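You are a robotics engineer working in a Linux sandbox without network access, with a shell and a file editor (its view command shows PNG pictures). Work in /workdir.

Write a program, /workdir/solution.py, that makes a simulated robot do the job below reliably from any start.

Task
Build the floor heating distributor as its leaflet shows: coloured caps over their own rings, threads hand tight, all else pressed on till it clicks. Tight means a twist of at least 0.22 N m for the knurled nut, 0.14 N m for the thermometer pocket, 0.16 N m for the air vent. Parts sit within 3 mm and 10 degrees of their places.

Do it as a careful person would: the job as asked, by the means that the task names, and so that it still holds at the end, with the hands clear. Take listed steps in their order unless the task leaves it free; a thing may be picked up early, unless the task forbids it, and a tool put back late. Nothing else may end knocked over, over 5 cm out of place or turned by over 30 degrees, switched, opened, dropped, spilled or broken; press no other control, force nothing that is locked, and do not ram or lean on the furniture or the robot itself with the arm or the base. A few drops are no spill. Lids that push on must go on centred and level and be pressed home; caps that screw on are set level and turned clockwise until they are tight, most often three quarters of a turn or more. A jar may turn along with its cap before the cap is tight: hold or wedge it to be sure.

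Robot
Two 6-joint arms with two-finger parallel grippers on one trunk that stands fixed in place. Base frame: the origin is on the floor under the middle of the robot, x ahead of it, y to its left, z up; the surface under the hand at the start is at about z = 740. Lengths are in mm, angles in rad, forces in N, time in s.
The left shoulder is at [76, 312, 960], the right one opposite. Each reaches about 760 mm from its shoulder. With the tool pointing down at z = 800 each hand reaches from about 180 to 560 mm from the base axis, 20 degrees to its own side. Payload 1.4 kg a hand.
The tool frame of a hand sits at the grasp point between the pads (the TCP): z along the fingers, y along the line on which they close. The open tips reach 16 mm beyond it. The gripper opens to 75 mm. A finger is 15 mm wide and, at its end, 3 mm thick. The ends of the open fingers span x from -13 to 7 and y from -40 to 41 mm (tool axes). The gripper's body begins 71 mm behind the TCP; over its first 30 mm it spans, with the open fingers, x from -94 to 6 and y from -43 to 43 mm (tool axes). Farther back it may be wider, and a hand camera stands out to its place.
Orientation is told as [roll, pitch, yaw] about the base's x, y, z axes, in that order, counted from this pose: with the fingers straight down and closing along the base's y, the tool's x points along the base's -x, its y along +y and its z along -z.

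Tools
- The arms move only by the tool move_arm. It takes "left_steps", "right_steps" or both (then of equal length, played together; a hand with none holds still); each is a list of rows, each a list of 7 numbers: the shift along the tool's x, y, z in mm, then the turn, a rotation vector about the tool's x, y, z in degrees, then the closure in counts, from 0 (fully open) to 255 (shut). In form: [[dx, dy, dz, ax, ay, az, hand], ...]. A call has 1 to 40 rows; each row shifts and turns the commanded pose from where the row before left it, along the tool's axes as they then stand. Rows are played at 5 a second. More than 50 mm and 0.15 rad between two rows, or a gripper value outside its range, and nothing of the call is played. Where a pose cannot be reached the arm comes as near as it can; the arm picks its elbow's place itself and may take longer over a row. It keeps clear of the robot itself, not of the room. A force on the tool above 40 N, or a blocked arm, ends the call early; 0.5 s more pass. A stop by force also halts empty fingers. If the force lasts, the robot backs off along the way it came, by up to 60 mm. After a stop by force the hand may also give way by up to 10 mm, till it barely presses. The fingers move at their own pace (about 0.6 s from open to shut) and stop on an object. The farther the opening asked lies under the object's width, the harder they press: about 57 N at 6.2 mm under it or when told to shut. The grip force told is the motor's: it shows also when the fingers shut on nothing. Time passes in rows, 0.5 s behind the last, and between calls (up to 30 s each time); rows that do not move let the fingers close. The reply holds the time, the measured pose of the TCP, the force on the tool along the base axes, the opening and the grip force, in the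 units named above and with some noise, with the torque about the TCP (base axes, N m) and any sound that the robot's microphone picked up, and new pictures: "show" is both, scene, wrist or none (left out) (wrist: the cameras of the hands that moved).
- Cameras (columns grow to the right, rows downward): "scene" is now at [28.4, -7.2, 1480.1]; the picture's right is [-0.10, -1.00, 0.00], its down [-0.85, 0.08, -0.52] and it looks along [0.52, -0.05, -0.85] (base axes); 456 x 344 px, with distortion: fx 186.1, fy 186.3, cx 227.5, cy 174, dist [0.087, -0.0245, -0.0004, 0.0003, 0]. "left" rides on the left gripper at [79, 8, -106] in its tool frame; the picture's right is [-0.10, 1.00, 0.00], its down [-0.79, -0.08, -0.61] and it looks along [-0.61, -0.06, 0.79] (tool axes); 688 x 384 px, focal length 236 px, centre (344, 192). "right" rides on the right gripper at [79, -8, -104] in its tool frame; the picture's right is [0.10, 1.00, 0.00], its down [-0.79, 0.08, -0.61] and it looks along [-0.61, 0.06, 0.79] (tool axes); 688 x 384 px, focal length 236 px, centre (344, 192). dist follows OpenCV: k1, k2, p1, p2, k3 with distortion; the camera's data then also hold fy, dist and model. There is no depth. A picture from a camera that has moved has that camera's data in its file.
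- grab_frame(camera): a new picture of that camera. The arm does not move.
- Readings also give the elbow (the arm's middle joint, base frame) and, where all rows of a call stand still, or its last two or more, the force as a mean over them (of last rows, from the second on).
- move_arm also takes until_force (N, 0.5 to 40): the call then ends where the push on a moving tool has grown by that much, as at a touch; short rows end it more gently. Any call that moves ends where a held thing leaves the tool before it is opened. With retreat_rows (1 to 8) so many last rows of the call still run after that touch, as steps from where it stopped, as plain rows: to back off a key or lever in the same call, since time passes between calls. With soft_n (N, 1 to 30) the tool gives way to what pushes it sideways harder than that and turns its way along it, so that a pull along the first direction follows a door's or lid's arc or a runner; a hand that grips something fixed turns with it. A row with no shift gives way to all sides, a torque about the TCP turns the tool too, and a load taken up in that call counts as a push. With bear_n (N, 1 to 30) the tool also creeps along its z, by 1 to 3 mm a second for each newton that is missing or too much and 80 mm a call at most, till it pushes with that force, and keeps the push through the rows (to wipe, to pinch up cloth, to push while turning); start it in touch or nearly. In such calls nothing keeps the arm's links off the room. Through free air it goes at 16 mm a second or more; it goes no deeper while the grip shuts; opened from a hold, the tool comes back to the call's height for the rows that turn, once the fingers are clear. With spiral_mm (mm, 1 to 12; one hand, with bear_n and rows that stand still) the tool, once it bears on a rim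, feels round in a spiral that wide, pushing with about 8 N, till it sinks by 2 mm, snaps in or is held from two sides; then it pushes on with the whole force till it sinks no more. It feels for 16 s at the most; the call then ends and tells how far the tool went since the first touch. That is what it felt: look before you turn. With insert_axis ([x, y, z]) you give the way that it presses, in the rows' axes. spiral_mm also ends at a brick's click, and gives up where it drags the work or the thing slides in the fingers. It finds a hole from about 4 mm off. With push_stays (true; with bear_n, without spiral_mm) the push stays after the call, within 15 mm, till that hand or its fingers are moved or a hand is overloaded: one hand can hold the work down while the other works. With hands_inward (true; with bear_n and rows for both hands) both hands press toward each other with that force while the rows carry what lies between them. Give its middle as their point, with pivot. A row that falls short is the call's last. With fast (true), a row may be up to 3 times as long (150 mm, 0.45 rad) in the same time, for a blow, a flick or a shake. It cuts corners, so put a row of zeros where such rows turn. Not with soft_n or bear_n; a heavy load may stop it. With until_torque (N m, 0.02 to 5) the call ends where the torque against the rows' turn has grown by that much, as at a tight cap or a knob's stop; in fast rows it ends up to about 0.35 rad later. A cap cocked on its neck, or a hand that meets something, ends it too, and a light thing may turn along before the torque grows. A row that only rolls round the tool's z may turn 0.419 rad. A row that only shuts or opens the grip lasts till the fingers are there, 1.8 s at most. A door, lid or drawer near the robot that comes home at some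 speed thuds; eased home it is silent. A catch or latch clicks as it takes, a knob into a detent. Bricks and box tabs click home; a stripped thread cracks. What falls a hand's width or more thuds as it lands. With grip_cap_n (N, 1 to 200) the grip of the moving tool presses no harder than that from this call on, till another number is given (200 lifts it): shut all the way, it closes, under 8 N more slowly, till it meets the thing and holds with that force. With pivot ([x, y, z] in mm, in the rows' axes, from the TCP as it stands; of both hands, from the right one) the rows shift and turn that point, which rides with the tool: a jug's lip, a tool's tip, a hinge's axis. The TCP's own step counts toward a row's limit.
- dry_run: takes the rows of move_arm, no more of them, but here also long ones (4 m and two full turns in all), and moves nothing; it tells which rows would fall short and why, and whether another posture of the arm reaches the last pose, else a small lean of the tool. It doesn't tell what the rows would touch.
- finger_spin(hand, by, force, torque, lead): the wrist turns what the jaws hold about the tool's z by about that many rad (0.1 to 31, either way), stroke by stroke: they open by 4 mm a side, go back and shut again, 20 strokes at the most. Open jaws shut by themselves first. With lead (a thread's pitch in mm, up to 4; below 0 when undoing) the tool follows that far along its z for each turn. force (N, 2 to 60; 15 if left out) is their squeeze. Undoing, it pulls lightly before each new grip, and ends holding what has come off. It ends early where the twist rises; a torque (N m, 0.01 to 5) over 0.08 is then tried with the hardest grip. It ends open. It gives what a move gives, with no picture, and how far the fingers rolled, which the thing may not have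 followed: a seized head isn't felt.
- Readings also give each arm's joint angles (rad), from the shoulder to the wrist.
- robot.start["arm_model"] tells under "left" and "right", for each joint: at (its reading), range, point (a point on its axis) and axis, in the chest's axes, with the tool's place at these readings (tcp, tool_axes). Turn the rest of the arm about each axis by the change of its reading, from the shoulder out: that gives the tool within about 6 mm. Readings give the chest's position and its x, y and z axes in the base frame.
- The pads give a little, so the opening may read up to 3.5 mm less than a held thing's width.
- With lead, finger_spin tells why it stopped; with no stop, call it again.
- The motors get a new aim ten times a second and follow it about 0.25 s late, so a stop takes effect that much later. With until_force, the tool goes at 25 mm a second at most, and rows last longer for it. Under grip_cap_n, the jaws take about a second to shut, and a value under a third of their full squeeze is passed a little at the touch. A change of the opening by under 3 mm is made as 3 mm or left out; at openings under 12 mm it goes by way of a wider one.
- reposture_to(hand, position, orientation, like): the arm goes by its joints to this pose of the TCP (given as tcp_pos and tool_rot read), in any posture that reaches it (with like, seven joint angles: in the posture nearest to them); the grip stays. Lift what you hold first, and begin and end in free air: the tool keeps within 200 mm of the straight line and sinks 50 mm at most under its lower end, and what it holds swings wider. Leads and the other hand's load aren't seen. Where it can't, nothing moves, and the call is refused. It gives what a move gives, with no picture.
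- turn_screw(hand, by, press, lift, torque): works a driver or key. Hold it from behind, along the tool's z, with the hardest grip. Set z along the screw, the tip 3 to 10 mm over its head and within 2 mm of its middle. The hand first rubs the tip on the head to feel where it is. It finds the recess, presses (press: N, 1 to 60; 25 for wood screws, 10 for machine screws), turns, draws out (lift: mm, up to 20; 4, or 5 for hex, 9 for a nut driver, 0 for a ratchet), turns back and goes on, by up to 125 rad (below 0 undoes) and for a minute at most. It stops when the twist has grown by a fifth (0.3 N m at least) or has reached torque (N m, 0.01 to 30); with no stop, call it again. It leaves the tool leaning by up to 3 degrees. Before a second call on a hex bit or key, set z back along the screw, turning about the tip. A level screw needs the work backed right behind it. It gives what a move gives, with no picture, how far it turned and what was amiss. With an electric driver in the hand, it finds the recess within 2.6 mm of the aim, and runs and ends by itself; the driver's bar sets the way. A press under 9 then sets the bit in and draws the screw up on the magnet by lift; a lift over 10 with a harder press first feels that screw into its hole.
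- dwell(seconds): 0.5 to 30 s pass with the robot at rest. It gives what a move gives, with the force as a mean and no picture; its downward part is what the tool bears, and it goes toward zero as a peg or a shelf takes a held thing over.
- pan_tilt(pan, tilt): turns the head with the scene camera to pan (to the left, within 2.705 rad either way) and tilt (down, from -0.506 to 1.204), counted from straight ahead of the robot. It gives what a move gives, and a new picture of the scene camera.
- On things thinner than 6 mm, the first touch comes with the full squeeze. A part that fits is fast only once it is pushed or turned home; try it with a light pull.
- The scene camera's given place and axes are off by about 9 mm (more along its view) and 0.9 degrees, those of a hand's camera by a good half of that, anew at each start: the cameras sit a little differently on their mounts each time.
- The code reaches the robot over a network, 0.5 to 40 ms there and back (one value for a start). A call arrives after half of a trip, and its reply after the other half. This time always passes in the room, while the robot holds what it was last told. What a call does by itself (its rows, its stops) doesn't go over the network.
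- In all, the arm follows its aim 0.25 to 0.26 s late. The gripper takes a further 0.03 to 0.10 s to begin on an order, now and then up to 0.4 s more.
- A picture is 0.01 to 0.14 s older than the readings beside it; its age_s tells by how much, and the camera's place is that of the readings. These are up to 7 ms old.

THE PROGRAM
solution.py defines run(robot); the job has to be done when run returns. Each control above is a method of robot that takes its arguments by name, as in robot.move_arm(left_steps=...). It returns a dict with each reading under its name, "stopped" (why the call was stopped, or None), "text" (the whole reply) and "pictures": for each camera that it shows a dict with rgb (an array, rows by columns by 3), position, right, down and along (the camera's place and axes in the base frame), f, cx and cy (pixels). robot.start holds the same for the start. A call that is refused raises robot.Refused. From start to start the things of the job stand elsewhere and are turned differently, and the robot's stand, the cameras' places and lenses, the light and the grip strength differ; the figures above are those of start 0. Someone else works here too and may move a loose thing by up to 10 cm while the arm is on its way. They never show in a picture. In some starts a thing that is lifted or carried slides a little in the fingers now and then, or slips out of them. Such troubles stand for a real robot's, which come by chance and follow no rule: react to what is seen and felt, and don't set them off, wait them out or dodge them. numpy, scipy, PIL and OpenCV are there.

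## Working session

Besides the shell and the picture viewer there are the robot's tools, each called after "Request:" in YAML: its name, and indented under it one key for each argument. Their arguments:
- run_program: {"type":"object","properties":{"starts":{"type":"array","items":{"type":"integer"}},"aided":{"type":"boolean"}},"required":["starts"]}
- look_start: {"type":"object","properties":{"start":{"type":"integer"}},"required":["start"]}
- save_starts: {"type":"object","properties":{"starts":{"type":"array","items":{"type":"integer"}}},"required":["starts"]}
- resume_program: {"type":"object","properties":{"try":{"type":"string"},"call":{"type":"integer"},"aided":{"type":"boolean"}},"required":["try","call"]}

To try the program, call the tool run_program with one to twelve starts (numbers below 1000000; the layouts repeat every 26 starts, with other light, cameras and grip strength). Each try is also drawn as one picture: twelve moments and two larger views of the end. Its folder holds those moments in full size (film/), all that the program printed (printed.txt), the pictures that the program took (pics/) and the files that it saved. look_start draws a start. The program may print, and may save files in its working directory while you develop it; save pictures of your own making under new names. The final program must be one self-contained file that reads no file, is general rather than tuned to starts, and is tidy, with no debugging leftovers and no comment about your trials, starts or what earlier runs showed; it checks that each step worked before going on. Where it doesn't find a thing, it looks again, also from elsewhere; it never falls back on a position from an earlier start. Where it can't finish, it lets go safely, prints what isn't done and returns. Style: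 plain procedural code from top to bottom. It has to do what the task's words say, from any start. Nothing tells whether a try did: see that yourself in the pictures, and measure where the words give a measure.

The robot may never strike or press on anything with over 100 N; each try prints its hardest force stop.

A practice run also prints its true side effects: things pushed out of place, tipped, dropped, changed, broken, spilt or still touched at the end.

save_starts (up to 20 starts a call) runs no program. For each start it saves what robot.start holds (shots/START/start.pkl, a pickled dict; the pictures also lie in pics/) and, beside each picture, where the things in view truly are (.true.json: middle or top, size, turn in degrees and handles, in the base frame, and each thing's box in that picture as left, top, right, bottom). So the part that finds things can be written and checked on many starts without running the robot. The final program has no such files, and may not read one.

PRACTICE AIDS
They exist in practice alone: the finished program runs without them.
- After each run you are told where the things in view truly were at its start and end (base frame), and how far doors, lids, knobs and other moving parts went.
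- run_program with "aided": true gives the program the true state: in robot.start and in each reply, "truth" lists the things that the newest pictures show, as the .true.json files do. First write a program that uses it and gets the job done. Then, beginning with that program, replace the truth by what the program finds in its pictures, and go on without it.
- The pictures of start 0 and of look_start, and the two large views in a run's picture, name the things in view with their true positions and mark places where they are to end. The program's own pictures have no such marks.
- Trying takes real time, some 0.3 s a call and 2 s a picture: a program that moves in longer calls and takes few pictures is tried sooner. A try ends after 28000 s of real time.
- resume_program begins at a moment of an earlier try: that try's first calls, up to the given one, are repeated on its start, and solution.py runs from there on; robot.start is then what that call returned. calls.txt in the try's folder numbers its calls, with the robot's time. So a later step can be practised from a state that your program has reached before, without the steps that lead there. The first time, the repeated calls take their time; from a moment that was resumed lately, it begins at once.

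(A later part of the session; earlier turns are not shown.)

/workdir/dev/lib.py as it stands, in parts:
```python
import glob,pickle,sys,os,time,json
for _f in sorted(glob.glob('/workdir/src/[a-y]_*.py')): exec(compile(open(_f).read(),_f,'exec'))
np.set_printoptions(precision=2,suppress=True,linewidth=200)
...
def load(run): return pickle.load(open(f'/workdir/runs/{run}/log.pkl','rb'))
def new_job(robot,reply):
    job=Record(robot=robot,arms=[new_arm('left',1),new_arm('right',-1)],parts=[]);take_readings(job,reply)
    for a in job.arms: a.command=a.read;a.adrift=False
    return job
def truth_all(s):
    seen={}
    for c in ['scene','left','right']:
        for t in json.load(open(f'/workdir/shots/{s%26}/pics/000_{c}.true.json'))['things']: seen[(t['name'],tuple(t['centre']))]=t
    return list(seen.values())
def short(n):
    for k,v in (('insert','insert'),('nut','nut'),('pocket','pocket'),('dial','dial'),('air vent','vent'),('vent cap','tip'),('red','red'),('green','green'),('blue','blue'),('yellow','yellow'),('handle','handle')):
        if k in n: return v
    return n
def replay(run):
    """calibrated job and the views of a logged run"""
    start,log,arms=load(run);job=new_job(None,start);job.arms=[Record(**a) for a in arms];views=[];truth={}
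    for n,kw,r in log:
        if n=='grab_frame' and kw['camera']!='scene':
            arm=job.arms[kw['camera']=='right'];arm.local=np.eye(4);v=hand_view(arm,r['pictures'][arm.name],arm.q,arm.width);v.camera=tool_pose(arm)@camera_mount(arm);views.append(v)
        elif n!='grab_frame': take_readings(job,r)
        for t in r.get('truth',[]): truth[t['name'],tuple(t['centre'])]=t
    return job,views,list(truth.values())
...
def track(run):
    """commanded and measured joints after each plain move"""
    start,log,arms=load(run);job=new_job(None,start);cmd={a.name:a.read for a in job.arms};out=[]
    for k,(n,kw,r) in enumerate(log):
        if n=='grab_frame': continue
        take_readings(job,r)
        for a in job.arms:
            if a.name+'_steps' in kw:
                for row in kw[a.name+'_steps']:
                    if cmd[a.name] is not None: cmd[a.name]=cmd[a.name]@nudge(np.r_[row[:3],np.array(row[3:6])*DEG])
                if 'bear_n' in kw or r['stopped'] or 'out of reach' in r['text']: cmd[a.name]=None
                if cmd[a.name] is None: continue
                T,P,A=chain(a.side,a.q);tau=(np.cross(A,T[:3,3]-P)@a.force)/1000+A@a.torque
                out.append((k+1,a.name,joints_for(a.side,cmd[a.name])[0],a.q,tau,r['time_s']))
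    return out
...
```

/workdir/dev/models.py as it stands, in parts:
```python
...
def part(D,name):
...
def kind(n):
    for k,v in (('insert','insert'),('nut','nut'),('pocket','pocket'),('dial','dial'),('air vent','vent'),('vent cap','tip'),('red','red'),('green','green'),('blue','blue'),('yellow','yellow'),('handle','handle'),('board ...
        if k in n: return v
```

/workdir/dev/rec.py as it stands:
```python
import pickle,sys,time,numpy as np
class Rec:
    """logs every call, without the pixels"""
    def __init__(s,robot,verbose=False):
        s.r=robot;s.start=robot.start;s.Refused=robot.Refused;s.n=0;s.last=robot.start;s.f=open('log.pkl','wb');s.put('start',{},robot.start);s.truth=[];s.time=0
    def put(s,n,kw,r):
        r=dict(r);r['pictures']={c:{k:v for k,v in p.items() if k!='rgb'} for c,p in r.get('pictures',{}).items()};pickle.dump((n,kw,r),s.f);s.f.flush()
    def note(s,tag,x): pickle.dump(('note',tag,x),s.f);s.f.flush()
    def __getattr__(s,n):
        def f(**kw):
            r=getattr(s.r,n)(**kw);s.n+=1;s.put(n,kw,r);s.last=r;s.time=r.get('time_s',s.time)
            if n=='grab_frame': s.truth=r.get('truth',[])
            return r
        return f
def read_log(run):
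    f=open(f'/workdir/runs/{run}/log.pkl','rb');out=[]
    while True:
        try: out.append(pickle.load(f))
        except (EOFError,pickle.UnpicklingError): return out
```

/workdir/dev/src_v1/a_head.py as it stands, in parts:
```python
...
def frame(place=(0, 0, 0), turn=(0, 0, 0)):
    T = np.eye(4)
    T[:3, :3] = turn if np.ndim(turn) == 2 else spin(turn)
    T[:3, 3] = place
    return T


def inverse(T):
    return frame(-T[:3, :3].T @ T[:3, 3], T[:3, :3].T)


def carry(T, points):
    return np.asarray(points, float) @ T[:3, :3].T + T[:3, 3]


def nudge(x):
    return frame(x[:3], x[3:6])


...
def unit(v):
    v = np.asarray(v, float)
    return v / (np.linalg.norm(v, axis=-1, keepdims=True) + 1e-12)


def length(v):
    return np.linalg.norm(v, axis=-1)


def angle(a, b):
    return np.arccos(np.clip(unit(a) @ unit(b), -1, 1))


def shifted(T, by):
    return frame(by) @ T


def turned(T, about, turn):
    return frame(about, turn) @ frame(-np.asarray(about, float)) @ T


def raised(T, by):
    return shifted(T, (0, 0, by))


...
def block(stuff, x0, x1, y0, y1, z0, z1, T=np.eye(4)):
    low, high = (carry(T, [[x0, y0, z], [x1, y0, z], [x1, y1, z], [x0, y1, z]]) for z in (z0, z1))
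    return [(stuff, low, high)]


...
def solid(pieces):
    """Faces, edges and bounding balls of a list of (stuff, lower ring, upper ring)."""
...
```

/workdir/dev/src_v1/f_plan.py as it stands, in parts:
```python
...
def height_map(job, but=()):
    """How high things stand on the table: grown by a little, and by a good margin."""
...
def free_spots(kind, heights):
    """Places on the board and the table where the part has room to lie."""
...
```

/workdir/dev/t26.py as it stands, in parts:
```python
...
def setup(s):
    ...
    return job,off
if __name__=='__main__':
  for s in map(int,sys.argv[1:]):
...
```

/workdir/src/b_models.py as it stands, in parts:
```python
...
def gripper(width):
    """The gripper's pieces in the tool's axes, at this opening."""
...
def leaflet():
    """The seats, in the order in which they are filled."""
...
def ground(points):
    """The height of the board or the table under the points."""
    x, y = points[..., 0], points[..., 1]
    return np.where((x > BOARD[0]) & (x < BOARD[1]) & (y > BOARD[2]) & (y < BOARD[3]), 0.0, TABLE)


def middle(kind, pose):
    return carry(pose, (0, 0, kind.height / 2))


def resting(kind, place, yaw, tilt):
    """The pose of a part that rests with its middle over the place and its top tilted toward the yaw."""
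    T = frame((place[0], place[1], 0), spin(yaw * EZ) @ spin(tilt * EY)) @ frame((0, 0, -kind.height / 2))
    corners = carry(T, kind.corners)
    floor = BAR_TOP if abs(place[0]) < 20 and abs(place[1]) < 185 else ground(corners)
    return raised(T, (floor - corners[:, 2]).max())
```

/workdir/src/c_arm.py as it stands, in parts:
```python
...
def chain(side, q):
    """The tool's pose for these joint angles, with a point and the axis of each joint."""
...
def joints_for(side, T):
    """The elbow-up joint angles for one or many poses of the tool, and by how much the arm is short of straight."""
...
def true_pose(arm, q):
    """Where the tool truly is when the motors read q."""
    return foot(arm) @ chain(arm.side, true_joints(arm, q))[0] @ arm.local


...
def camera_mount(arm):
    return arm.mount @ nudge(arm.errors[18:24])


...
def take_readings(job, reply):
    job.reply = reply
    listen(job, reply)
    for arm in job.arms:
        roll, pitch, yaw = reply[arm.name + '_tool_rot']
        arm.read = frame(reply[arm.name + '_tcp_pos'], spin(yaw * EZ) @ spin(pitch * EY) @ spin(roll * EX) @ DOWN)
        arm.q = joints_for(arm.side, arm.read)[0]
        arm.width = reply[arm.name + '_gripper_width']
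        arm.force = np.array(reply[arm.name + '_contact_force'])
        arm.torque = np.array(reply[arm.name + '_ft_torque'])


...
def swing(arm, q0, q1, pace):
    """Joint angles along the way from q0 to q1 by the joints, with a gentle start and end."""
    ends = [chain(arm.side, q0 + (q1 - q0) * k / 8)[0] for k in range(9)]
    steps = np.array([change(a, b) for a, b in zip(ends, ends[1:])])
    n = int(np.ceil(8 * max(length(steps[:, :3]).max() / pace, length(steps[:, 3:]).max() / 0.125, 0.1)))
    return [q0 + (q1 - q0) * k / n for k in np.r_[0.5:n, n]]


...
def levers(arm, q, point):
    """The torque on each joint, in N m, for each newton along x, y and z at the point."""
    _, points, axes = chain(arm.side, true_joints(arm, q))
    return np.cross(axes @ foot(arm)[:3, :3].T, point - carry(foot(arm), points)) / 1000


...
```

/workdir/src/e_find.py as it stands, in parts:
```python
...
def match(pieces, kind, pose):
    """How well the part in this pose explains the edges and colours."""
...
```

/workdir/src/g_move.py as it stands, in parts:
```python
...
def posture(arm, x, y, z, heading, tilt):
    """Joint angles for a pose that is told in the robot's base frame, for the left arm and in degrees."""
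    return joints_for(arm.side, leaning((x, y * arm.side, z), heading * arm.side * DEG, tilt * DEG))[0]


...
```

```bash
cd /workdir; cat > dev/build.py <<'EOF'
"""build.py final | dev [extra.py]"""
import glob,sys,re
def source(dev):
    out=[]
    for f in sorted(glob.glob('/workdir/src/[a-y]_*.py')):
        for l in open(f).read().splitlines():
            if l.endswith('#DBG'):
                if dev: out.append(l)
            elif l.endswith('#FIN'):
                if not dev: out.append(l[:-4].rstrip())
            else: out.append(l)
    return '\n'.join(out)+'\n'
if __name__=='__main__':
    s=source(sys.argv[1]=='dev')
    if sys.argv[1]=='dev': s+=open('/workdir/dev/rec.py').read()+open('/workdir/dev/tail.py').read()+''.join(open(f).read() for f in sys.argv[2:])
    compile(s,'solution.py','exec');open('/workdir/solution.py','w').write(s);print(len(s.splitlines()),'lines')
EOF
cat > dev/tail.py <<'EOF'

import os,traceback
np.set_printoptions(precision=2,suppress=True,linewidth=250)
def short(n):
    for k,v in (('insert','insert'),('nut','nut'),('pocket','pocket'),('dial','dial'),('air vent','vent'),('vent cap','tip'),('red','red'),('green','green'),('blue','blue'),('yellow','yellow'),('handle','handle')):
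        if k in n: return v
    return n
def brief(v):
    if isinstance(v,np.ndarray) and v.shape==(4,4): return f'{v[:3,3].round(1)}t{np.degrees(np.arccos(np.clip(v[2,2],-1,1))):.0f}h{np.degrees(np.arctan2(v[1,2],v[0,2])):.0f}'
    if isinstance(v,(float,np.floating)): return f'{v:.2f}'
    return str(v)
def truths(job):
    off=np.r_[np.round((inverse(job.arms[0].stand)[:2,3]-(40,35))/50)*50+(40,35),749]
    return [(short(t['name']),np.array(t['centre'])-off,t.get('tilt'),t.get('yaw')) for t in job.robot.truth]
def dbg(job,tag,**kw):
    r=job.robot
    if not hasattr(r,'note'): return
    r.note(tag,dict(kw,call=r.n,t=r.time))
    if tag in('look','travel') and not (tag=='travel' and (length(kw['miss'][:3])>4 or kw['legs']>1)): return
    if tag=='found':
        for n,P,m in kw['parts']: print('   ',n,brief(P),'%.2f'%m)
        return
    line=' '.join(f'{k}={brief(v)}' for k,v in kw.items() if not(tag=='see_hold' and k in('before','hold')) and not(tag=='close_on' and k=='tool'))
    if tag=='see_hold': line+=f" d={middle(KINDS[kw['kind']],kw['hold'])-middle(KINDS[kw['kind']],kw['before'])} a={angle(kw['hold'][:3,2],kw['before'][:3,2])/DEG:.1f}"
    if tag in('see_hold','see_again','check_seat','axis_of'):
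        k=KINDS[kw['kind']];P=kw.get('pose') if tag!='check_seat' else next(s for s in job.seats if s.kind is k and not s.done).pose
        c=[(length(x-middle(k,P)),x,t,y) for n,x,t,y in truths(job) if n==k.name]
        if c: d,x,t,y=min(c,key=lambda c:c[0]);line+=f' TRUE-EST={(x-middle(k,P)).round(1)} t{t} y{y}'
    print(f'{r.time:6.1f} #{r.n} {tag}',line,flush=True)
main=run
def run(robot):
    sys.stdout=open('out.txt','w');robot=Rec(robot);t0=time.time()
    try: main(robot)
    except Exception: traceback.print_exc(file=sys.stdout)
    print('END',robot.time,'real',round(time.time()-t0),'cpu',round(time.process_time()),flush=True)
EOF
python3 - <<'EOF'
s=open('/workdir/dev/lib.py').read()
s=s.replace("""for _f in sorted(glob.glob('/workdir/src/[a-y]_*.py')): exec(compile(open(_f).read(),_f,'exec'))""","""for _f in sorted(glob.glob('/workdir/src/[a-y]_*.py')): exec(compile(re.sub('.*#FIN','',open(_f).read()),_f,'exec'))
exec(open('/workdir/dev/rec.py').read());exec(open('/workdir/dev/tail.py').read())""").replace("import glob,","import re,glob,")
a=s.index("def new_job(");b=s.index("def truth_all");s=s[:a]+s[b:]
a=s.index("def short(");b=s.index("STAND=");s=s[:a]+s[b:]
a=s.index("STAND=");s=s[:a]+'''STAND={0:(690,-65),1:(640,-15),2:(590,35),3:(690,-115),4:(640,85),5:(690,-15),6:(640,35),7:(640,-65),8:(690,-65),9:(640,-65),10:(690,-115),11:(590,35),12:(640,35),13:(640,-65),14:(640,-15),15:(640,85),16:(590,-65),17:(690,-65),18:(590,85),19:(640,-115),20:(590,-65),21:(640,35),22:(690,-65),24:(640,35)}
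NAMES=['insert']*4+['nut']*4+list(COLOURS)+['pocket','vent','dial','tip','handle']
def parts(): return [Record(kind=KINDS[n],pose=None,arm=None,mark=0,seat=None,failed=[],cleared=0) for n in NAMES]
'''
open('/workdir/dev/lib.py','w').write(s)
EOF
cat > dev/fake.py <<'EOF'
"""a rough stand-in for the robot, to catch mistakes of logic"""
from lib import *
from t26 import setup
import lib
def col(g,a,b): return np.array([g*np.exp(a),g,g*np.exp(-b)])
COL={'board':col(140,-.1,.03),'table':col(160,.17,.25),'wood':col(150,.2,.28),'brass':col(135,.22,.75),'steel':col(175,0,0),'red':col(45,1.4,.2),'orange':col(95,.8,.85),'yellow':col(170,.18,1.4),'green':col(130,-.75,.75),'blue':col(75,-.7,-.95),'black':col(25,0,0),'bore':col(15,0,0)}
TAB=solid(block('table',-450,330,-900,900,-40,TABLE))
def render(things,cam,size,f,rng):
    w,h=size;depth=np.full((h,w),1e9,np.float32);im=np.full((h,w,3),90,np.float32)
    u,v=np.meshgrid((np.arange(w)+.5-w/2)/f,(np.arange(h)+.5-h/2)/f);u=u.astype(np.float32);v=v.astype(np.float32);light=cam[:3,:3].T@unit([-.4,.3,1])
    for shape,pose in things:
        T=inverse(cam)@pose
        for (stuff,lo,hi),pl in zip(shape.pieces,shape.planes):
            c=carry(T,np.vstack([lo,hi]))
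            if c[:,2].max()<5: continue
            if c[:,2].min()<5: x0,y0,x1,y1=0,0,w,h
            else:
                uv=c[:,:2]/c[:,2:]*f+(w/2,h/2);x0,y0=np.clip(uv.min(0)-1,0,(w,h)).astype(int);x1,y1=np.clip(uv.max(0)+2,0,(w,h)).astype(int)
            if x1<=x0 or y1<=y0: continue
            n=(pl[:,:3]@T[:3,:3].T).astype(np.float32);d=(pl[:,3]+n@T[:3,3]).astype(np.float32);U,V=u[y0:y1,x0:x1],v[y0:y1,x0:x1]
            near=np.zeros(U.shape,np.float32);far=np.full(U.shape,1e9,np.float32);sh=np.zeros(U.shape,np.float32)
            for nk,dk in zip(n,d):
                rate=nk[0]*U+nk[1]*V+nk[2]+1e-9;t=dk/rate;m=(rate<0)&(t>near);near[m]=t[m];sh[m]=.68+.32*float(nk@light);far=np.where(rate>0,np.minimum(far,t),far)
            m=(near<far)&(near>5)&(near<depth[y0:y1,x0:x1]);depth[y0:y1,x0:x1][m]=near[m];im[y0:y1,x0:x1][m]=sh[m][:,None]*COL[stuff]
    return np.clip(cv2.GaussianBlur(im,(0,0),.7)+rng.normal(0,1,(h,w,1)),0,255).astype(np.uint8)
class Fake:
    class Refused(Exception): pass
    def __init__(s,n,slip=0,shove=0,seed=0):
        j,off=setup(n);s.rng=np.random.default_rng(n+100*seed);s.arms=j.arms;s.parts=j.parts;s.t=0;s.off=np.r_[off,749];s.seats=leaflet();s.slip,s.shove=slip,shove;s.heard=[];s.cpu=time.process_time();s.n=0
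        for p in s.parts: p.turn=0;p.fast=False;p.need=s.rng.uniform(8,26);p.shoved=False;p.peak=0
        for a in s.arms: a.q=posture(a,250,450,990,0,0);a.cmd=chain(a.side,a.q)[0];a.free=a.q;a.qt=a.q;a.width=75.;a.part=None;a.F=np.zeros(3);a.tz=0;a.g=0
        s.start=s.reply(None);cam=frame(np.array([28,-7,1480])-s.off,np.array([[0,-1,0],[-.853,0,-.522],[.522,0,-.853]]).T)
        s.start['pictures']={'scene':dict(rgb=render(s.things(),cam,(456,344),186,s.rng),position=cam[:3,3]+s.off+s.rng.normal(0,4,3),right=cam[:3,0],down=cam[:3,1],along=cam[:3,2],f=186,cx=228,cy=172)}
    def things(s): return [(TAB,np.eye(4)),(FIXTURE,np.eye(4))]+[(p.kind.shape,p.pose) for p in s.parts]
    def reply(s,stop,extra=''):
        s.t+=time.process_time()-s.cpu;r=dict(stopped=stop,text='\n'.join([extra]+['heard: '+h for h in s.heard]),time_s=round(s.t,1),pictures={});s.heard=[]
        for a in s.arms:
            T=chain(a.side,a.q)[0];R=T[:3,:3]@DOWN
            r.update({a.name+'_tcp_pos':T[:3,3].round(1),a.name+'_tool_rot':np.round([np.arctan2(R[2,1],R[2,2]),-np.arcsin(R[2,0]),np.arctan2(R[1,0],R[0,0])],3),a.name+'_gripper_width':a.width-1.2*(a.part is not None),a.name+'_contact_force':a.F+s.rng.normal(0,1.5,3),a.name+'_ft_torque':np.array([0,0,a.tz+s.rng.normal(.04,.03)])})
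        s.cpu=time.process_time();return r
    def grab_frame(s,camera):
        s.t+=time.process_time()-s.cpu+.1;a=s.arms[camera=='right'];T=true_pose(a,a.qt)
        rgb=render(s.things()+[(solid(gripper(a.width)),T)],T@camera_mount(a),(688,384),236,s.rng);s.cpu=time.process_time();s.last_pic=rgb
        return dict(text='',pictures={camera:dict(rgb=rgb,f=236,cx=344,cy=192)},truth=[dict(name={'vent':'air vent','tip':'vent cap'}.get(p.kind.name,p.kind.name),centre=middle(p.kind,p.pose)+s.off,tilt=round(angle(p.pose[:3,2],EZ)/DEG),yaw=0) for p in s.parts])
    def lay(s,p,spread=0):
        tilt=angle(p.pose[:3,2],EZ)/DEG;t=min(p.kind.rests,key=lambda r:abs(r-tilt)) if not spread else s.rng.choice(p.kind.rests);c=middle(p.kind,p.pose)
        if spread:
            from_=free_spots(p.kind,height_map(s,(p,)));c=from_[length(from_[:,:2]-c[:2]-s.rng.normal(0,spread,2)).argmin()]
        ax=p.pose[:3,2] if 0<t<180 else p.pose[:3,0]*(1 if t==0 else -1);Q=resting(p.kind,c,np.arctan2(ax[1],ax[0]),t*DEG)
        if not spread and (abs(t-tilt)>4 or abs(middle(p.kind,Q)[2]-c[2])>3): print('FAKE: set down badly',p.kind.name,tilt,middle(p.kind,Q)[2]-c[2])
        p.pose=Q
    def row(s,a,g):
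        q,bend=joints_for(a.side,a.cmd);bad=bend<0 or (q<JOINT_LOW).any() or (q>JOINT_HIGH).any();q=np.clip(q,JOINT_LOW,JOINT_HIGH)
        f=np.array([.08,.1,.2,.35,.35,.35])*DEG;a.free=np.clip(a.free,q-f,q+f);a.q=a.qt=a.free;a.F=np.zeros(3);a.tz=0;T=true_pose(a,a.qt);p=a.part
        if p:
            if not p.seat and s.rng.random()<s.slip and middle(p.kind,p.pose)[2]>45:
                if s.rng.random()<.5: print('FAKE: slide');a.hold=shifted(turned(a.hold,(0,0,9),s.rng.normal(0,.1)*EY),-s.rng.uniform(2,5)*T[2,:3]*(1,0,1))
                else: print('FAKE: drop');s.lay(p,40);a.part=None;a.width=0;s.heard.append('thud');return 'the held thing left the tool'
            P=T@a.hold;foot_=P[:3,3];J=levers(a,a.q,foot_);C=1000*J.T@(GIVE[:,None]*J);F=np.zeros(3)
            seat=p.seat or next((t for t in s.seats if t.kind is p.kind and length((foot_-t.pose[:3,3])[:2])<14 and t.part is None and P[2,2]>.9),None)
            if seat and foot_[2]<seat.mouth or p.fast:
                stop=seat.pose[2,3]+seat.loose*(1-min(p.turn/1080,1))*(not p.fast);F=np.array([0,0,(seat.mouth-foot_[2])/C[2,2]])
                if not p.seat and length((foot_+.6*C@F-seat.pose[:3,3])[:2])<1.2 and seat.mouth-foot_[2]<8: p.seat=seat;seat.part=p
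                if p.seat:
                    d=np.r_[seat.pose[:2,3],stop]-foot_;F=np.linalg.solve(C,d)
                    if F[2]<0 and not(p.fast or p.turn>30): F=np.r_[np.linalg.solve(C[:2,:2],d[:2]),0]
                    if seat.clicks and F[2]>p.need and not p.fast: p.fast=True;s.heard.append('snap')
                    if seat.twist:
                        now=np.arctan2(-T[0,1],T[1,1])/DEG
                        if a.spin is not None: p.turn=max(p.turn+a.spin-now,0)
                        a.spin=now;a.tz=.02+min(max(p.turn-1080,0)*.037,.45);p.peak=max(p.peak,a.tz)
            else:
                if p.seat: p.seat.part=None;p.seat=None
                c=carry(P,p.kind.corners);F[2]=max((ground(c)-c[:,2]).max(),0)/C[2,2]
            a.F=F;a.q=a.free+(J@F)/np.array([300,300,300,10,10,10]);a.qt=a.free+GIVE*(J@F);T=true_pose(a,a.qt);p.pose=T@a.hold
        w=75*(1-g/255)
        if g!=a.g: s.t+=.3
        a.g=g
        if p and w>a.width:
            a.part=None
            if p.seat:
                x=p.pose[:3,0];p.pose=raised(p.seat.pose,p.seat.loose*(1-min(p.turn/1080,1))*(not p.fast))@frame(turn=np.arctan2(x[1],x[0])*EZ);p.turn=min(p.turn,1080)
            else: s.lay(p)
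        elif not p and w<a.width:
            for o in s.parts:
                if length(middle(o.kind,o.pose)-T[:3,3])<60:
                    pts=np.array([(x,y,z) for x in(-6,0,5) for z in(2,8,14) for y in np.arange(-a.width/2,a.width/2,.2)]);loc=carry(inverse(o.pose)@T,pts);ins=np.any([(loc@pl[:,:3].T-pl[:,3]).max(1)<0 for pl in o.kind.shape.planes],0)
                    if ins.any() and np.ptp(pts[ins,1])>max(w,a.span if a.part else 0): a.part=o;a.span=np.ptp(pts[ins,1]);a.hold=shifted(inverse(T)@o.pose,-(pts[ins,1].max()+pts[ins,1].min())/2*EY);a.spin=None
            if a.part: a.width=a.span
        if not a.part: a.width=w
        pts=carry(T,HAND[:,:3]+(HAND[:,3:4]+HAND[:,4:5])*a.width*EY)
        if pts[:,2].min()<130:
            for shape,pose in s.things():
                if not(a.part and pose is a.part.pose) and (shape in(FIXTURE,TAB) if False else True) and (shape is FIXTURE or shape is TAB or length(pose[:3,3]-T[:3,3])<220):
                    loc=carry(inverse(pose),pts[pts[:,2]<130])
                    if any(((loc@shape.planes[k][:,:3].T-shape.planes[k][:,3]).max(1)<-1).any() for k in np.flatnonzero((length(loc[:,None]-shape.balls[:,:3])<shape.balls[:,3]).any(0))): print('FAKE: hand touches',shape.pieces[0][0],T[:3,3].round(),'call',s.n)
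        for o in s.parts:
            if not o.shoved and not o.seat and not a.part and length(middle(o.kind,o.pose)-T[:3,3])<120:
                o.shoved=True
                if s.rng.random()<s.shove: print('FAKE: shove',o.kind.name);keep=o.pose;s.lay(o,50)
        return 'reach' if bad else None
    def move_arm(s,left_steps=None,right_steps=None,until_torque=None):
        s.t+=time.process_time()-s.cpu;s.n+=1;a=s.arms[left_steps is None];rows=left_steps or right_steps;assert 0<len(rows)<=40;stop=None;extra=''
        for r in rows:
            if length(np.array(r[:3]))>50 or length(np.array(r[3:6]))*DEG>.15: raise s.Refused(f'row too long {r}')
        for r in rows:
            a.cmd=a.cmd@nudge(np.r_[r[:3],np.array(r[3:6])*DEG]);s.t+=.2;why=s.row(a,r[6])
            if why=='reach': extra='out of reach'
            elif why: stop=why;break
            if until_torque and a.tz>until_torque: stop='the torque grew by the amount asked';a.part.turn=1080;break
        if stop: a.cmd=chain(a.side,a.q)[0];a.tz=0
        s.t+=.5;s.cpu=time.process_time();return s.reply(stop,extra)
if __name__=='__main__':
    import os;n=int(sys.argv[1]);F=Fake(n,*map(float,sys.argv[2:4]));os.makedirs(f'/tmp/fake{n}',exist_ok=True);os.chdir(f'/tmp/fake{n}')
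    if len(sys.argv)>4: exec(open(sys.argv[4]).read(),vars(lib))
    lib.run(F);print([(t.kind.name,t.part and (t.part.fast or round(t.part.peak,2))) for t in F.seats],flush=True)
EOF
cd dev; export OMP_NUM_THREADS=1; (timeout 560 python3 fake.py 1 & timeout 560 python3 fake.py 3 ; wait); head -c 6000 /tmp/fake1/out.txt; tail -5 /tmp/fake3/out.txt
```

```text
Traceback (most recent call last):
  File "<string>", line 33, in run
  File "/workdir/src/j_run.py", line 110, in run
    views = get_to_know(job)
  File "/workdir/src/h_survey.py", line 48, in get_to_know
    seen = survey(job, arm)
  File "/workdir/src/h_survey.py", line 35, in survey
    park(job, arm)
    ~~~~^^^^^^^^^^
  File "/workdir/src/g_move.py", line 63, in park
    travel(job, arm, true_pose(arm, posture(arm, *PARK)), None if arm.part else OPEN)
    ~~~~~~^^^^^^^^^^^^^^^^^^^^^^^^^^^^^^^^^^^^^^^^^^^^^^^^^^^^^^^^^^^^^^^^^^^^^^^^^^^
  File "/workdir/src/g_move.py", line 46, in travel
    ways = [route(arm, heights, start, goal, opening)]
            ~~~~~^^^^^^^^^^^^^^^^^^^^^^^^^^^^^^^^^^^^
  File "/workdir/src/g_move.py", line 37, in route
    return (line(arm, start, up, 22) * (level > start[2, 3]) + [opening] * bool(opening) + swing(arm, *ends, 35)
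            ~~~~~~~~~~~~~~~~~~~~~~~~~^~~~~~~~~~~~~~~~~~~~~~~
TypeError: can't multiply sequence by non-int of type 'numpy.bool'
END 28.7 real 4 cpu 4
[('insert', None), ('insert', None), ('insert', None), ('insert', None), ('nut', None), ('nut', None), ('nut', None), ('nut', None), ('red', None), ('yellow', None), ('green', None), ('blue', None), ('pocket', None), ('vent', None), ('dial', None), ('tip', None), ('handle', None)]
    return (line(arm, start, up, 22) * (level > start[2, 3]) + [opening] * bool(opening) + swing(arm, *ends, 35)
            ~~~~~~~~~~~~~~~~~~~~~~~~~^~~~~~~~~~~~~~~~~~~~~~~
TypeError: can't multiply sequence by non-int of type 'numpy.bool'
END 29.3 real 4 cpu 4
[('insert', None), ('insert', None), ('insert', None), ('insert', None), ('nut', None), ('nut', None), ('nut', None), ('nut', None), ('red', None), ('yellow', None), ('green', None), ('blue', None), ('pocket', None), ('vent', None), ('dial', None), ('tip', None), ('handle', None)]
```

```bash
cd /workdir; python3 - <<'EOF'
def sub(path, old, new, count=1):
    s=open(path).read(); assert old in s,(path,old); open(path,'w').write(s.replace(old,new,count))
sub('src/g_move.py',"""            return (line(arm, start, up, 22) * (level > start[2, 3]) + [opening] * bool(opening) + swing(arm, *ends, 35)
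                    + line(arm, over, goal, 18) * (level > goal[2, 3]))""","""            return [*(line(arm, start, up, 22) if level > start[2, 3] else []), *([opening] if opening else []),
                    *swing(arm, *ends, 35), *(line(arm, over, goal, 18) if level > goal[2, 3] else [])]""")
EOF
cd dev; export OMP_NUM_THREADS=1; (timeout 560 python3 fake.py 1 & timeout 560 python3 fake.py 3 ; wait); head -c 7000 /tmp/fake1/out.txt; tail -5 /tmp/fake3/out.txt
```

```text
  33.3 #25 survey arm=left agreed=11 fits=[0.49, 0.46, 0.49, 0.44, 0.48, 0.49, 0.51, 0.52, 0.51, 0.5, 0.48]
  63.1 #48 survey arm=right agreed=11 fits=[0.48, 0.45, 0.45, 0.44, 0.45, 0.51, 0.48, 0.48, 0.47, 0.49, 0.51]
    insert [-123.9  311.1    0.3]t0h137 0.76
    insert [-129.9  260.9    0.2]t1h-173 0.73
    insert [-194.3  203.2   -8.6]t0h84 0.67
    insert [-185.2  427.    -8.8]t0h-118 0.65
    nut [ -63.7 -303.6    0. ]t0h44 1.01
    nut [-122.2 -313.1    0. ]t0h81 1.03
    nut [-153.4 -418.3    2.4]t24h-133 0.96
    nut [-334.3 -323.3   -9. ]t0h167 1.15
    red [-213.9  104.3   -8.9]t0h-173 0.97
    yellow [ 32.1 384.5   0.2]t1h-151 0.92
    green [-250.4  -86.7   -8.7]t0h106 0.93
    blue [-189.9   -6.3   -8.3]t1h145 1.01
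    pocket [-30.6 365.6  11.5]t90h101 0.82
    vent [ -64.9 -245.7    2.8]t0h171 0.88
    dial [-224.4  330.5   -9.4]t0h-88 1.01
    tip [ -99.  -145.     0.2]t0h162 0.85
    handle [-215.9 -267.2   -0.2]t90h-89 0.70
  63.1 #48 grasp kind=insert arm=left cost=0.09 awkward=0.04 makeshift=False tool=[-200.8  205.1   35.5]t138h-16 width=13.20 pose=[-194.3  203.2   -8.6]t0h84
  83.0 #50 see_again kind=insert own=0.76 mark=0.76 was=[-194.3  203.2   -8.6]t0h84 pose=[-194.6  203.4   -8.3]t0h-1 sunk=0.23 TRUE-EST=[-0.1  0.1  0.1] t0 y0
  87.3 #54 close_on miss=[-0.06 -0.27 -0.1  -0.    0.   -0.01]
  90.0 #57 see_hold kind=insert mark=0.79 loose=0.79 slid=False pose=[-196.   204.2   30.4]t0h7 d=[ 0.38  0.59 -0.85] a=0.2 TRUE-EST=[ 0.7 -0.1 -0.3] t0 y0
  90.0 #57 deliver seat=0.05 place=inf
  90.0 #57 put_in kind=insert arm=left tool=[-5.8 94.5 89.4]t138h-20
  94.1 #59 see_hold kind=insert mark=0.77 loose=0.77 slid=False pose=[-1.5 92.  83.8]t0h78 d=[ 0.04  0.02 -0.13] a=0.0 TRUE-EST=[ 0.8 -0.4 -0.3] t1 y0
  97.1 #62 aimed along=-1 across=0 mouth=[ 0.  93.  69.7] foot=[-1.34 92.29 72.43]
  98.8 #63 feel height=63.70 foot=[ 4.78 -2.44 69.41] force=[-0.32 -0.31  4.09]
 100.8 #66 see_hold kind=insert mark=0.74 loose=0.75 slid=False pose=[-0.2 91.8 80. ]t0h122 d=[-0.09 -0.01  0.03] a=0.2 TRUE-EST=[ 0.7 -0.3 -0.3] t1 y0
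 103.8 #69 aimed along=-1 across=0 mouth=[ 0.  93.  69.7] foot=[-1.33 92.22 72.93]
 105.5 #70 feel height=63.70 foot=[-0.94  0.36 63.94] force=[-0.28 -0.74 -1.01]
 106.8 #71 feel height=57.70 foot=[-0.9   0.38 57.95] force=[-0.14  0.66 -0.93]
 108.1 #72 feel height=51.70 foot=[-0.97  0.26 51.94] force=[ 0.27 -3.68  0.5 ]
 109.4 #73 feel height=45.70 foot=[-0.93  0.28 46.04] force=[1.56 2.11 0.2 ]
 110.3 #74 feel height=43.70 foot=[-0.99  0.37 45.85] force=[-0.88  2.89  1.26]
 112.0 #75 push force=8 read=[ 0.28  3.15 11.15] moved=[-4.75  1.7  -1.02] lag=[0.01 1.27 0.62 5.42 0.02 0.19] stop=None clicked=False
 116.2 #79 check_seat kind=insert mark=0.79 off=[-0.07  0.03  0.09 -0.    0.   -0.16] TRUE-EST=[0. 0. 0.] t0 y0
 116.2 #79 done kind=insert
 116.2 #79 grasp kind=insert arm=left cost=0.12 awkward=0.06 makeshift=False tool=[-192.4  424.7   34.4]t132h16 width=13.20 pose=[-185.2  427.    -8.8]t0h-118
 121.2 #81 see_again kind=insert own=0.77 mark=0.77 was=[-185.2  427.    -8.8]t0h-118 pose=[-185.8  426.9   -8.9]t0h-66 sunk=-0.05 TRUE-EST=[ 0.4  0.1 -0.2] t1 y0
 125.5 #85 close_on miss=[ 0.15 -0.05 -0.05 -0.01  0.   -0.01]
 128.2 #88 see_hold kind=insert mark=0.70 loose=0.70 slid=False pose=[-187.4  426.9   29.5]t0h-47 d=[ 0.25  0.4  -0.51] a=0.1 TRUE-EST=[ 1.   0.2 -0.2] t1 y0
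 128.2 #88 deliver seat=0.06 place=inf
 128.2 #88 put_in kind=insert arm=left tool=[-6.3 33.5 88.8]t132h-25
 134.3 #90 see_hold kind=insert mark=0.75 loose=0.76 slid=False pose=[-1.1 31.2 82.2]t0h-55 d=[ 0.12 -0.03 -0.17] a=0.2 TRUE-EST=[ 1.1 -0.6 -0.1] t1 y0
 137.3 #93 aimed along=-1 across=0 mouth=[ 0.  31.  69.7] foot=[-1.14 30.98 72.53]
 139.0 #94 feel height=63.70 foot=[-1.34  0.6  63.43] force=[-0.57  0.2   1.06]
 140.3 #95 feel height=57.70 foot=[-1.39  0.62 57.42] force=[-3.61  0.46  2.61]
 141.6 #96 feel height=51.70 foot=[-1.35  0.64 51.42] force=[ 0.03  2.6  -0.49]
 142.9 #97 feel height=45.70 foot=[-1.31  0.66 45.82] force=[-1.67 -0.05  0.43]
 143.8 #98 feel height=43.70 foot=[-1.41  0.66 45.62] force=[-0.82  0.87  2.94]
 145.8 #99 push force=8 read=[-1.86  4.31 12.08] moved=[-5.59  2.68 -1.38] lag=[ 0.    1.4   0.77  5.93 -0.06  0.16] stop=None clicked=False
 150.0 #103 check_seat kind=insert mark=0.74 off=[-0.15  0.12 -0.01  0.    0.    0.05] TRUE-EST=[0. 0. 0.] t0 y0
 150.0 #103 done kind=insert
 150.0 #103 grasp kind=insert arm=left cost=0.17 awkward=0.07 makeshift=False tool=[-132.   311.1   42.7]t126h2 width=13.20 pose=[-123.9  311.1    0.3]t0h137
 154.6 #105 see_again kind=insert own=0.80 mark=0.80 was=[-123.9  311.1    0.3]t0h137 pose=[-125.3  311.3    1.1]t0h92 sunk=0.76 TRUE-EST=[ 0.7  0.1 -0.2] t1 y0
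 158.9 #109 close_on miss=[ 0.08 -0.29  0.05  0.    0.    0.  ]
 161.6 #112 see_hold kind=insert mark=0.73 loose=0.74 slid=False pose=[-126.6  311.1   39.2]t1h147 d=[ 0.66  0.33 -0.39] a=0.8 TRUE-EST=[1.4 0.  0. ] t1 y0
 161.6 #112 deliver seat=0.13 place=inf
 161.6 #112 put_in kind=insert arm=left tool=[ -6.3 -27.8  88.5]t127h-30
 166.9 #114 see_hold kind=insert mark=0.76 loose=0.75 slid=False pose=[  1.  -28.9  82.4]t0h142 d=[ 0.13 -0.01 -0.23] a=0.2 TRUE-EST=[ 1.4 -0.8  0. ] t0 y0
 169.9 #117 aimed along=-1 across=0 mouth=[  0.  -31.   69.7] foot=[ -0.73 -30.33  72.23]
 171.6 #118 feel height=63.70 foot=[-1.11  0.62 63.43] force=[1.16 1.28 1.43]
 172.9 #119 feel height=57.70 foot=[-1.16  0.64 57.43] force=[-0.58 -1.35  0.49]
 174.2 #120 feel height=51.70 foot=[-1.11  0.7  51.43] force=[0.76 2.81 1.45]
 175.5 #121 feel height=45.70 foot=[-1.07  0.61 45.73] force=[ 0.17 -0.52 -1.41]
 176.4 #122 feel height=43.70 foot=[-1.17  0.61 45.53] force=[0.04 1.04 4.68]
 178.3 #123 push force=8 read=[-3.09 -0.2  15.4 ] moved=[-5.52  3.19 -1.76] lag=[-0.08  1.44  0.99  6.32 -0.52 -0.35] stop=None clicked=False
 182.7 #127 check_seat kind=insert mark=0.62 off=[-1.19  0.65  0.39  0.01  0.01  0.11] TRUE-EST=[0. 0. 0.] t0 y0
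 182.7 #127 done kind=insert
 182.7 #127 grasp kind=insert arm=left cost=0.88 awkward=0.53 makeshift=False tool=[-134.3  268.1   41.8]t120h-61 width=13.20 pose=[-129.9  260.9    0.2]t1h-173
 187.9 #129 see_again kind=insert own=0.79 mark=0.79 was=[-129.9  260.9    0.2]t1h-173 pose=[-130.9  262.2    1.1]t1h-165 sunk=0.86 TRUE-EST=[ 0.4 -0.8 -0.2] t1 y0
 192.3 #133 close_on miss=[-0.1  -0.02  0.19  0.   -0.    0.  ]
 195.0 #136 see_hold kind=insert mark=0.49 loose=0.53 slid=False pose=[-131.8  262.6   38.3]t1h179 d=[ 0.69  0.2  -0.14] a=0.2 TRUE-EST=[ 0.7 -1.2  0.3] t1 y0
 195.0 #136 deliver seat=0.23 place=inf
 195.0 #136 put_in kind=insert arm=left tool=[ -6.3 -88.8  87.9]t120h-35
 201.3 #138 see_hold kind=insert mark=0.67 loose=0.68 slid=False pose=[ -0.4 -92.9  82.8]t0h-118 d=[-0.07  0.04  0.  ] a=0.1 TRUE-EST=[ 1.1 -0.8  0.2] t0 y0
 204.3 #141 aimed along=-1 across=0 mouth=[  0.  -93.   69.7] foot=[ -0.74 -92.49  72.87]
 206.0 #142 feel height=63.70 foot=[-1.19  0.82 63.35] force=[-0.38  1.76 -0.43]
 207.3 #143 feel height=57.70 foot=[-1.25 2665.8 #1361 check_seat kind=handle mark=0.81 off=[ 0.43 -0.04 -0.15 -0.   -0.01 -0.02] TRUE-EST=[ 0.  0. -0.] t0 y0
2665.8 #1361 done kind=handle
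The distributor is built.
END 2671.8 real 103 cpu 103
[('insert', 0), ('insert', 0), ('insert', 0), ('insert', 0), ('nut', np.float64(0.39)), ('nut', np.float64(0.39)), ('nut', np.float64(0.37)), ('nut', np.float64(0.4)), ('red', True), ('yellow', True), ('green', True), ('blue', True), ('pocket', np.float64(0.28)), ('vent', np.float64(0.33)), ('dial', True), ('tip', True), ('handle', True)]
```

```bash
cd /workdir; cat > dev/summ.py <<'EOF'
import sys,re
for f in sys.argv[1:]:
    L=open(f).read().splitlines();t0=0;line='';picks=tries=0;tr=[]
    for l in L:
        m=re.match(r'\s*([\d.]+) #(\d+) (\w+) (.*)',l)
        if m:
            t,n,tag,rest=float(m[1]),m[2],m[3],m[4]
            if tag=='survey': t0=t
            picks+=tag=='set_down';tries+=tag=='aimed'
            if tag=='done': line+=f" {rest[5:7]}{t-t0:.0f}"+(f's{picks}' if picks else '')+(f'x{tries}' if tries!=1 else '');t0=t;picks=tries=0
            if tag=='trouble': tr.append(f'#{n} {rest[5:60]}')
        elif l.startswith(('FAKE','Traceback','Not done','Stopped','While')): tr.append(l[:80])
        elif l.startswith('END'): line+=' '+l
    print(f.split('/')[-2],line);[print('     ',x) for x in tr[:12]]
EOF
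python3 dev/summ.py /tmp/fake{1,3}/out.txt; grep -h "stroke" /tmp/fake{1,3}/out.txt;  grep -A22 -m1 "stroke" /tmp/fake1/out.txt | cut -c1-150
```

```text
fake1  in53x2 in34 in33 in35 nu155 nu222 nu178 nu160 re39 ye31 gr41 bl30 po226s1x4 ve157 di40 ti36 ha68s1 END 1605.6 real 65 cpu 65
      #247 a move was refused: row too long [9.8646, 4.7493, -1.26
fake3  in46 in68s1 in73s1 in93s1x4 nu246 nu196 nu174 nu167 re91s2 ye96s1x4 gr37 bl31 po874s3x26 ve200s1 di103s1x5 ti39 ha65s1 END 2671.8 real 103 cpu 103
      #552 a move was refused: row too long [10.3918, 4.0597, 0.39
      #621 the part cannot be taken
      FAKE: set down badly red 96.33716623329421 -0.4434891769676046
      #881 the part does not go in
      #991 the part does not go in
      #1026 a pose was out of reach
 247.7 #172 stroke arm=left start=30.00 end=-60.00 tool=[-8.3 93.  75.1]t120h0 gain=-0.00
 406.8 #239 stroke arm=left start=20.00 end=-25.00 tool=[-8.3 31.  75.1]t120h0 gain=-0.79
 429.4 #249 stroke arm=left start=20.00 end=-25.00 tool=[-8.3 31.  75.1]t120h0 gain=-0.79
 628.1 #343 stroke arm=right start=40.00 end=-20.00 tool=[ -8.3 -31.   75.1]t120h0 gain=-0.61
 804.8 #423 stroke arm=right start=60.00 end=-15.00 tool=[ -7.6 -93.   76.4]t129h0 gain=-0.14
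1161.6 #627 stroke arm=left start=25.00 end=-35.00 tool=[-10.  155.   72.7]t129h0 gain=-0.12
1328.7 #699 stroke arm=right start=65.00 end=-10.00 tool=[  -7.6 -155.    87.2]t129h0 gain=0.21
 376.0 #245 stroke arm=right start=40.00 end=10.00 tool=[-8.3 93.  75.1]t120h0 gain=-1.26
 621.9 #372 stroke arm=right start=40.00 end=-5.00 tool=[-8.3 31.  75.1]t120h0 gain=-0.79
 819.1 #466 stroke arm=right start=40.00 end=-20.00 tool=[ -8.3 -31.   75.1]t120h0 gain=-0.56
 991.6 #545 stroke arm=right start=50.00 end=-25.00 tool=[ -8.3 -93.   75.1]t120h0 gain=-0.23
1003.2 #554 stroke arm=right start=50.00 end=-25.00 tool=[ -8.3 -93.   75.1]t120h0 gain=-0.23
2094.1 #1061 stroke arm=left start=0.00 end=-45.00 tool=[-10.9 155.   71. ]t120h0 gain=-1.19
2314.8 #1169 stroke arm=right start=50.00 end=-10.00 tool=[  -8.3 -155.    85.9]t120h0 gain=-0.16
 247.7 #172 stroke arm=left start=30.00 end=-60.00 tool=[-8.3 93.  75.1]t120h0 gain=-0.00
 251.1 #174 check_seat kind=nut mark=0.61 off=[-0.45 -0.3   4.59  0.    0.01 -0.02] TRUE-EST=[0.  0.  4.5] t0 y0
 255.7 #178 close_on miss=[-0.07 -0.12  0.06  0.    0.    0.  ]
 260.0 #180 turned total=89.27 twist=0.05 stop=False width=32.60 pad=[-0.71 93.36 70.2 ] force=[-4.8   0.29  2.44]
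 267.4 #182 turned total=178.48 twist=0.11 stop=False width=32.60 pad=[-0.7  92.97 69.19] force=[0.11 1.73 2.61]
 274.9 #184 turned total=267.69 twist=0.12 stop=False width=32.60 pad=[-0.7  92.97 69.19] force=[-1.8  -2.69  1.97]
 282.3 #186 turned total=356.91 twist=0.09 stop=False width=32.40 pad=[-0.6  92.97 69.19] force=[0.74 0.32 3.37]
 289.7 #188 turned total=446.08 twist=0.03 stop=False width=32.60 pad=[-0.5  93.08 69.19] force=[3.77 2.03 0.96]
 297.1 #190 turned total=535.25 twist=0.04 stop=False width=32.60 pad=[-0.5  93.08 69.19] force=[ 0.54 -0.07  3.37]
 304.5 #192 turned total=624.42 twist=0.08 stop=False width=32.60 pad=[-0.5  93.08 69.19] force=[-2.01 -3.47  4.53]
 312.0 #194 turned total=713.58 twist=0.02 stop=False width=32.60 pad=[-0.5  93.08 69.19] force=[1.46 1.12 3.4 ]
 319.4 #196 turned total=802.75 twist=0.08 stop=False width=32.60 pad=[-0.5  93.08 69.19] force=[-2.15  3.12  1.05]
 326.8 #198 turned total=891.92 twist=0.04 stop=False width=32.60 pad=[-0.5  93.08 69.19] force=[-0.59  1.25  2.47]
 336.2 #200 turned total=981.09 twist=0.04 stop=False width=32.60 pad=[-0.5  93.08 69.19] force=[-0.55  0.92  1.6 ]
 345.8 #202 turned total=1070.26 twist=0.07 stop=False width=32.60 pad=[-0.5  93.08 69.19] force=[-0.36 -0.71  3.64]
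 355.5 #204 turned total=1159.43 twist=0.15 stop=False width=32.60 pad=[-0.5  93.08 69.19] force=[ 0.94 -2.68  3.64]
 360.9 #206 turned total=1166.68 twist=0.07 stop=True width=32.40 pad=[-0.55 93.16 69.44] force=[ 3.19 -1.2   3.55]
 368.6 #213 tight twists=[0.07 0.11 0.16 0.22 0.29 0.32 0.41] turned=9.69
 372.0 #217 check_seat kind=nut mark=0.67 off=[-0.1  -0.03  0.03 -0.    0.    0.04] TRUE-EST=[0. 0. 0.] t0 y0
 372.0 #217 done kind=nut
 372.0 #217 grasp kind=nut arm=right cost=0.68 awkward=0.11 makeshift=False tool=[-132.1 -312.3   18.3]t129h-5 width=34 pose=[-122.2 -313.1    0. ]t0h
 383.1 #220 see_again kind=nut own=0.73 mark=0.73 was=[-122.2 -313.1    0. ]t0h81 pose=[-122.3 -313.1    0.3]t0h105 sunk=0.29 TRUE-EST=[ 0.  -0.1 -0. 
 387.3 #224 close_on miss=[ 1.01  0.23 -0.37 -0.    0.01 -0.  ]
```

```bash
cd /workdir/runs; for r in 010_start1 011_start1 012_start1 013_start1 014_start11 015_start11 016_start2 016_start6 016_start8 016_start11 016_start1 016_start3 016_start7; do python3 - $r <<'EOF'
import os,sys,glob,re
r=sys.argv[1];p=sorted(glob.glob(r+'/pics/*.png'));L=open(r+'/calls.txt').read().splitlines()
o=os.stat(r+'/out.txt') if os.path.exists(r+'/out.txt') else None
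print(r,len(L),L[-1][:60],'| sol->film',round(os.path.getmtime(r+'/film.png')-os.path.getmtime(r+'/solution.py')), 'sol->log',round(os.path.getmtime(r+'/log.pkl')-os.path.getmtime(r+'/solution.py')) ,len(p))
EOF
done; stat -c '%w %y %n' 016_start2/{out.txt,log.pkl,solution.py} 014_start11/{out.txt,log.pkl,solution.py} 012_start1/{out.txt,log.pkl}
```

```text
010_start1 52 52 71.6 s grab_frame | sol->film -1798441129 sol->log 201 17
011_start1 65 65 100.7 s pan_tilt | sol->film -1798441531 sol->log 352 7
012_start1 9 9 12.5 s move_arm | sol->film -1798442085 sol->log 29 5
013_start1 74 74 88.3 s grab_frame | sol->film -1798442193 sol->log 335 23
014_start11 134 134 178.3 s move_arm | sol->film -1798442678 sol->log 780 28
015_start11 212 212 292.3 s move_arm | sol->film -1798443670 sol->log 1163 6
016_start2 125 125 209.8 s move_arm | sol->film -1798445333 sol->log 930 18
016_start6 159 159 257.8 s grab_frame | sol->film -1798445239 sol->log 1046 27
016_start8 150 150 255.7 s grab_frame | sol->film -1798445242 sol->log 910 23
016_start11 70 70 87.9 s grab_frame | sol->film -1798445282 sol->log 386 20
016_start1 102 102 133.9 s grab_frame | sol->film -1798445240 sol->log 362 30
016_start3 86 86 109.4 s grab_frame | sol->film -1798445284 sol->log 343 23
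016_start7 120 120 195.9 s grab_frame | sol->film -1798445325 sol->log 786 21
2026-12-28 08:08:53.194512786 +0000 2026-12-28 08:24:22.334551975 +0000 016_start2/out.txt
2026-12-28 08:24:22.322555601 +0000 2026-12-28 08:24:22.334551975 +0000 016_start2/log.pkl
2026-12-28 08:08:52.498512756 +0000 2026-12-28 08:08:52.500699081 +0000 016_start2/solution.py
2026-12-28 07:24:38.214400803 +0000 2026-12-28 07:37:31.322433411 +0000 014_start11/out.txt
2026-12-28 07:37:37.450433670 +0000 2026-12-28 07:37:37.462433670 +0000 014_start11/log.pkl
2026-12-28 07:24:37.502400773 +0000 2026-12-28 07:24:37.506370293 +0000 014_start11/solution.py
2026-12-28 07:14:45.506375804 +0000 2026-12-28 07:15:13.266376974 +0000 012_start1/out.txt
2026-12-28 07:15:13.262376974 +0000 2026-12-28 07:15:13.264726546 +0000 012_start1/log.pkl
```

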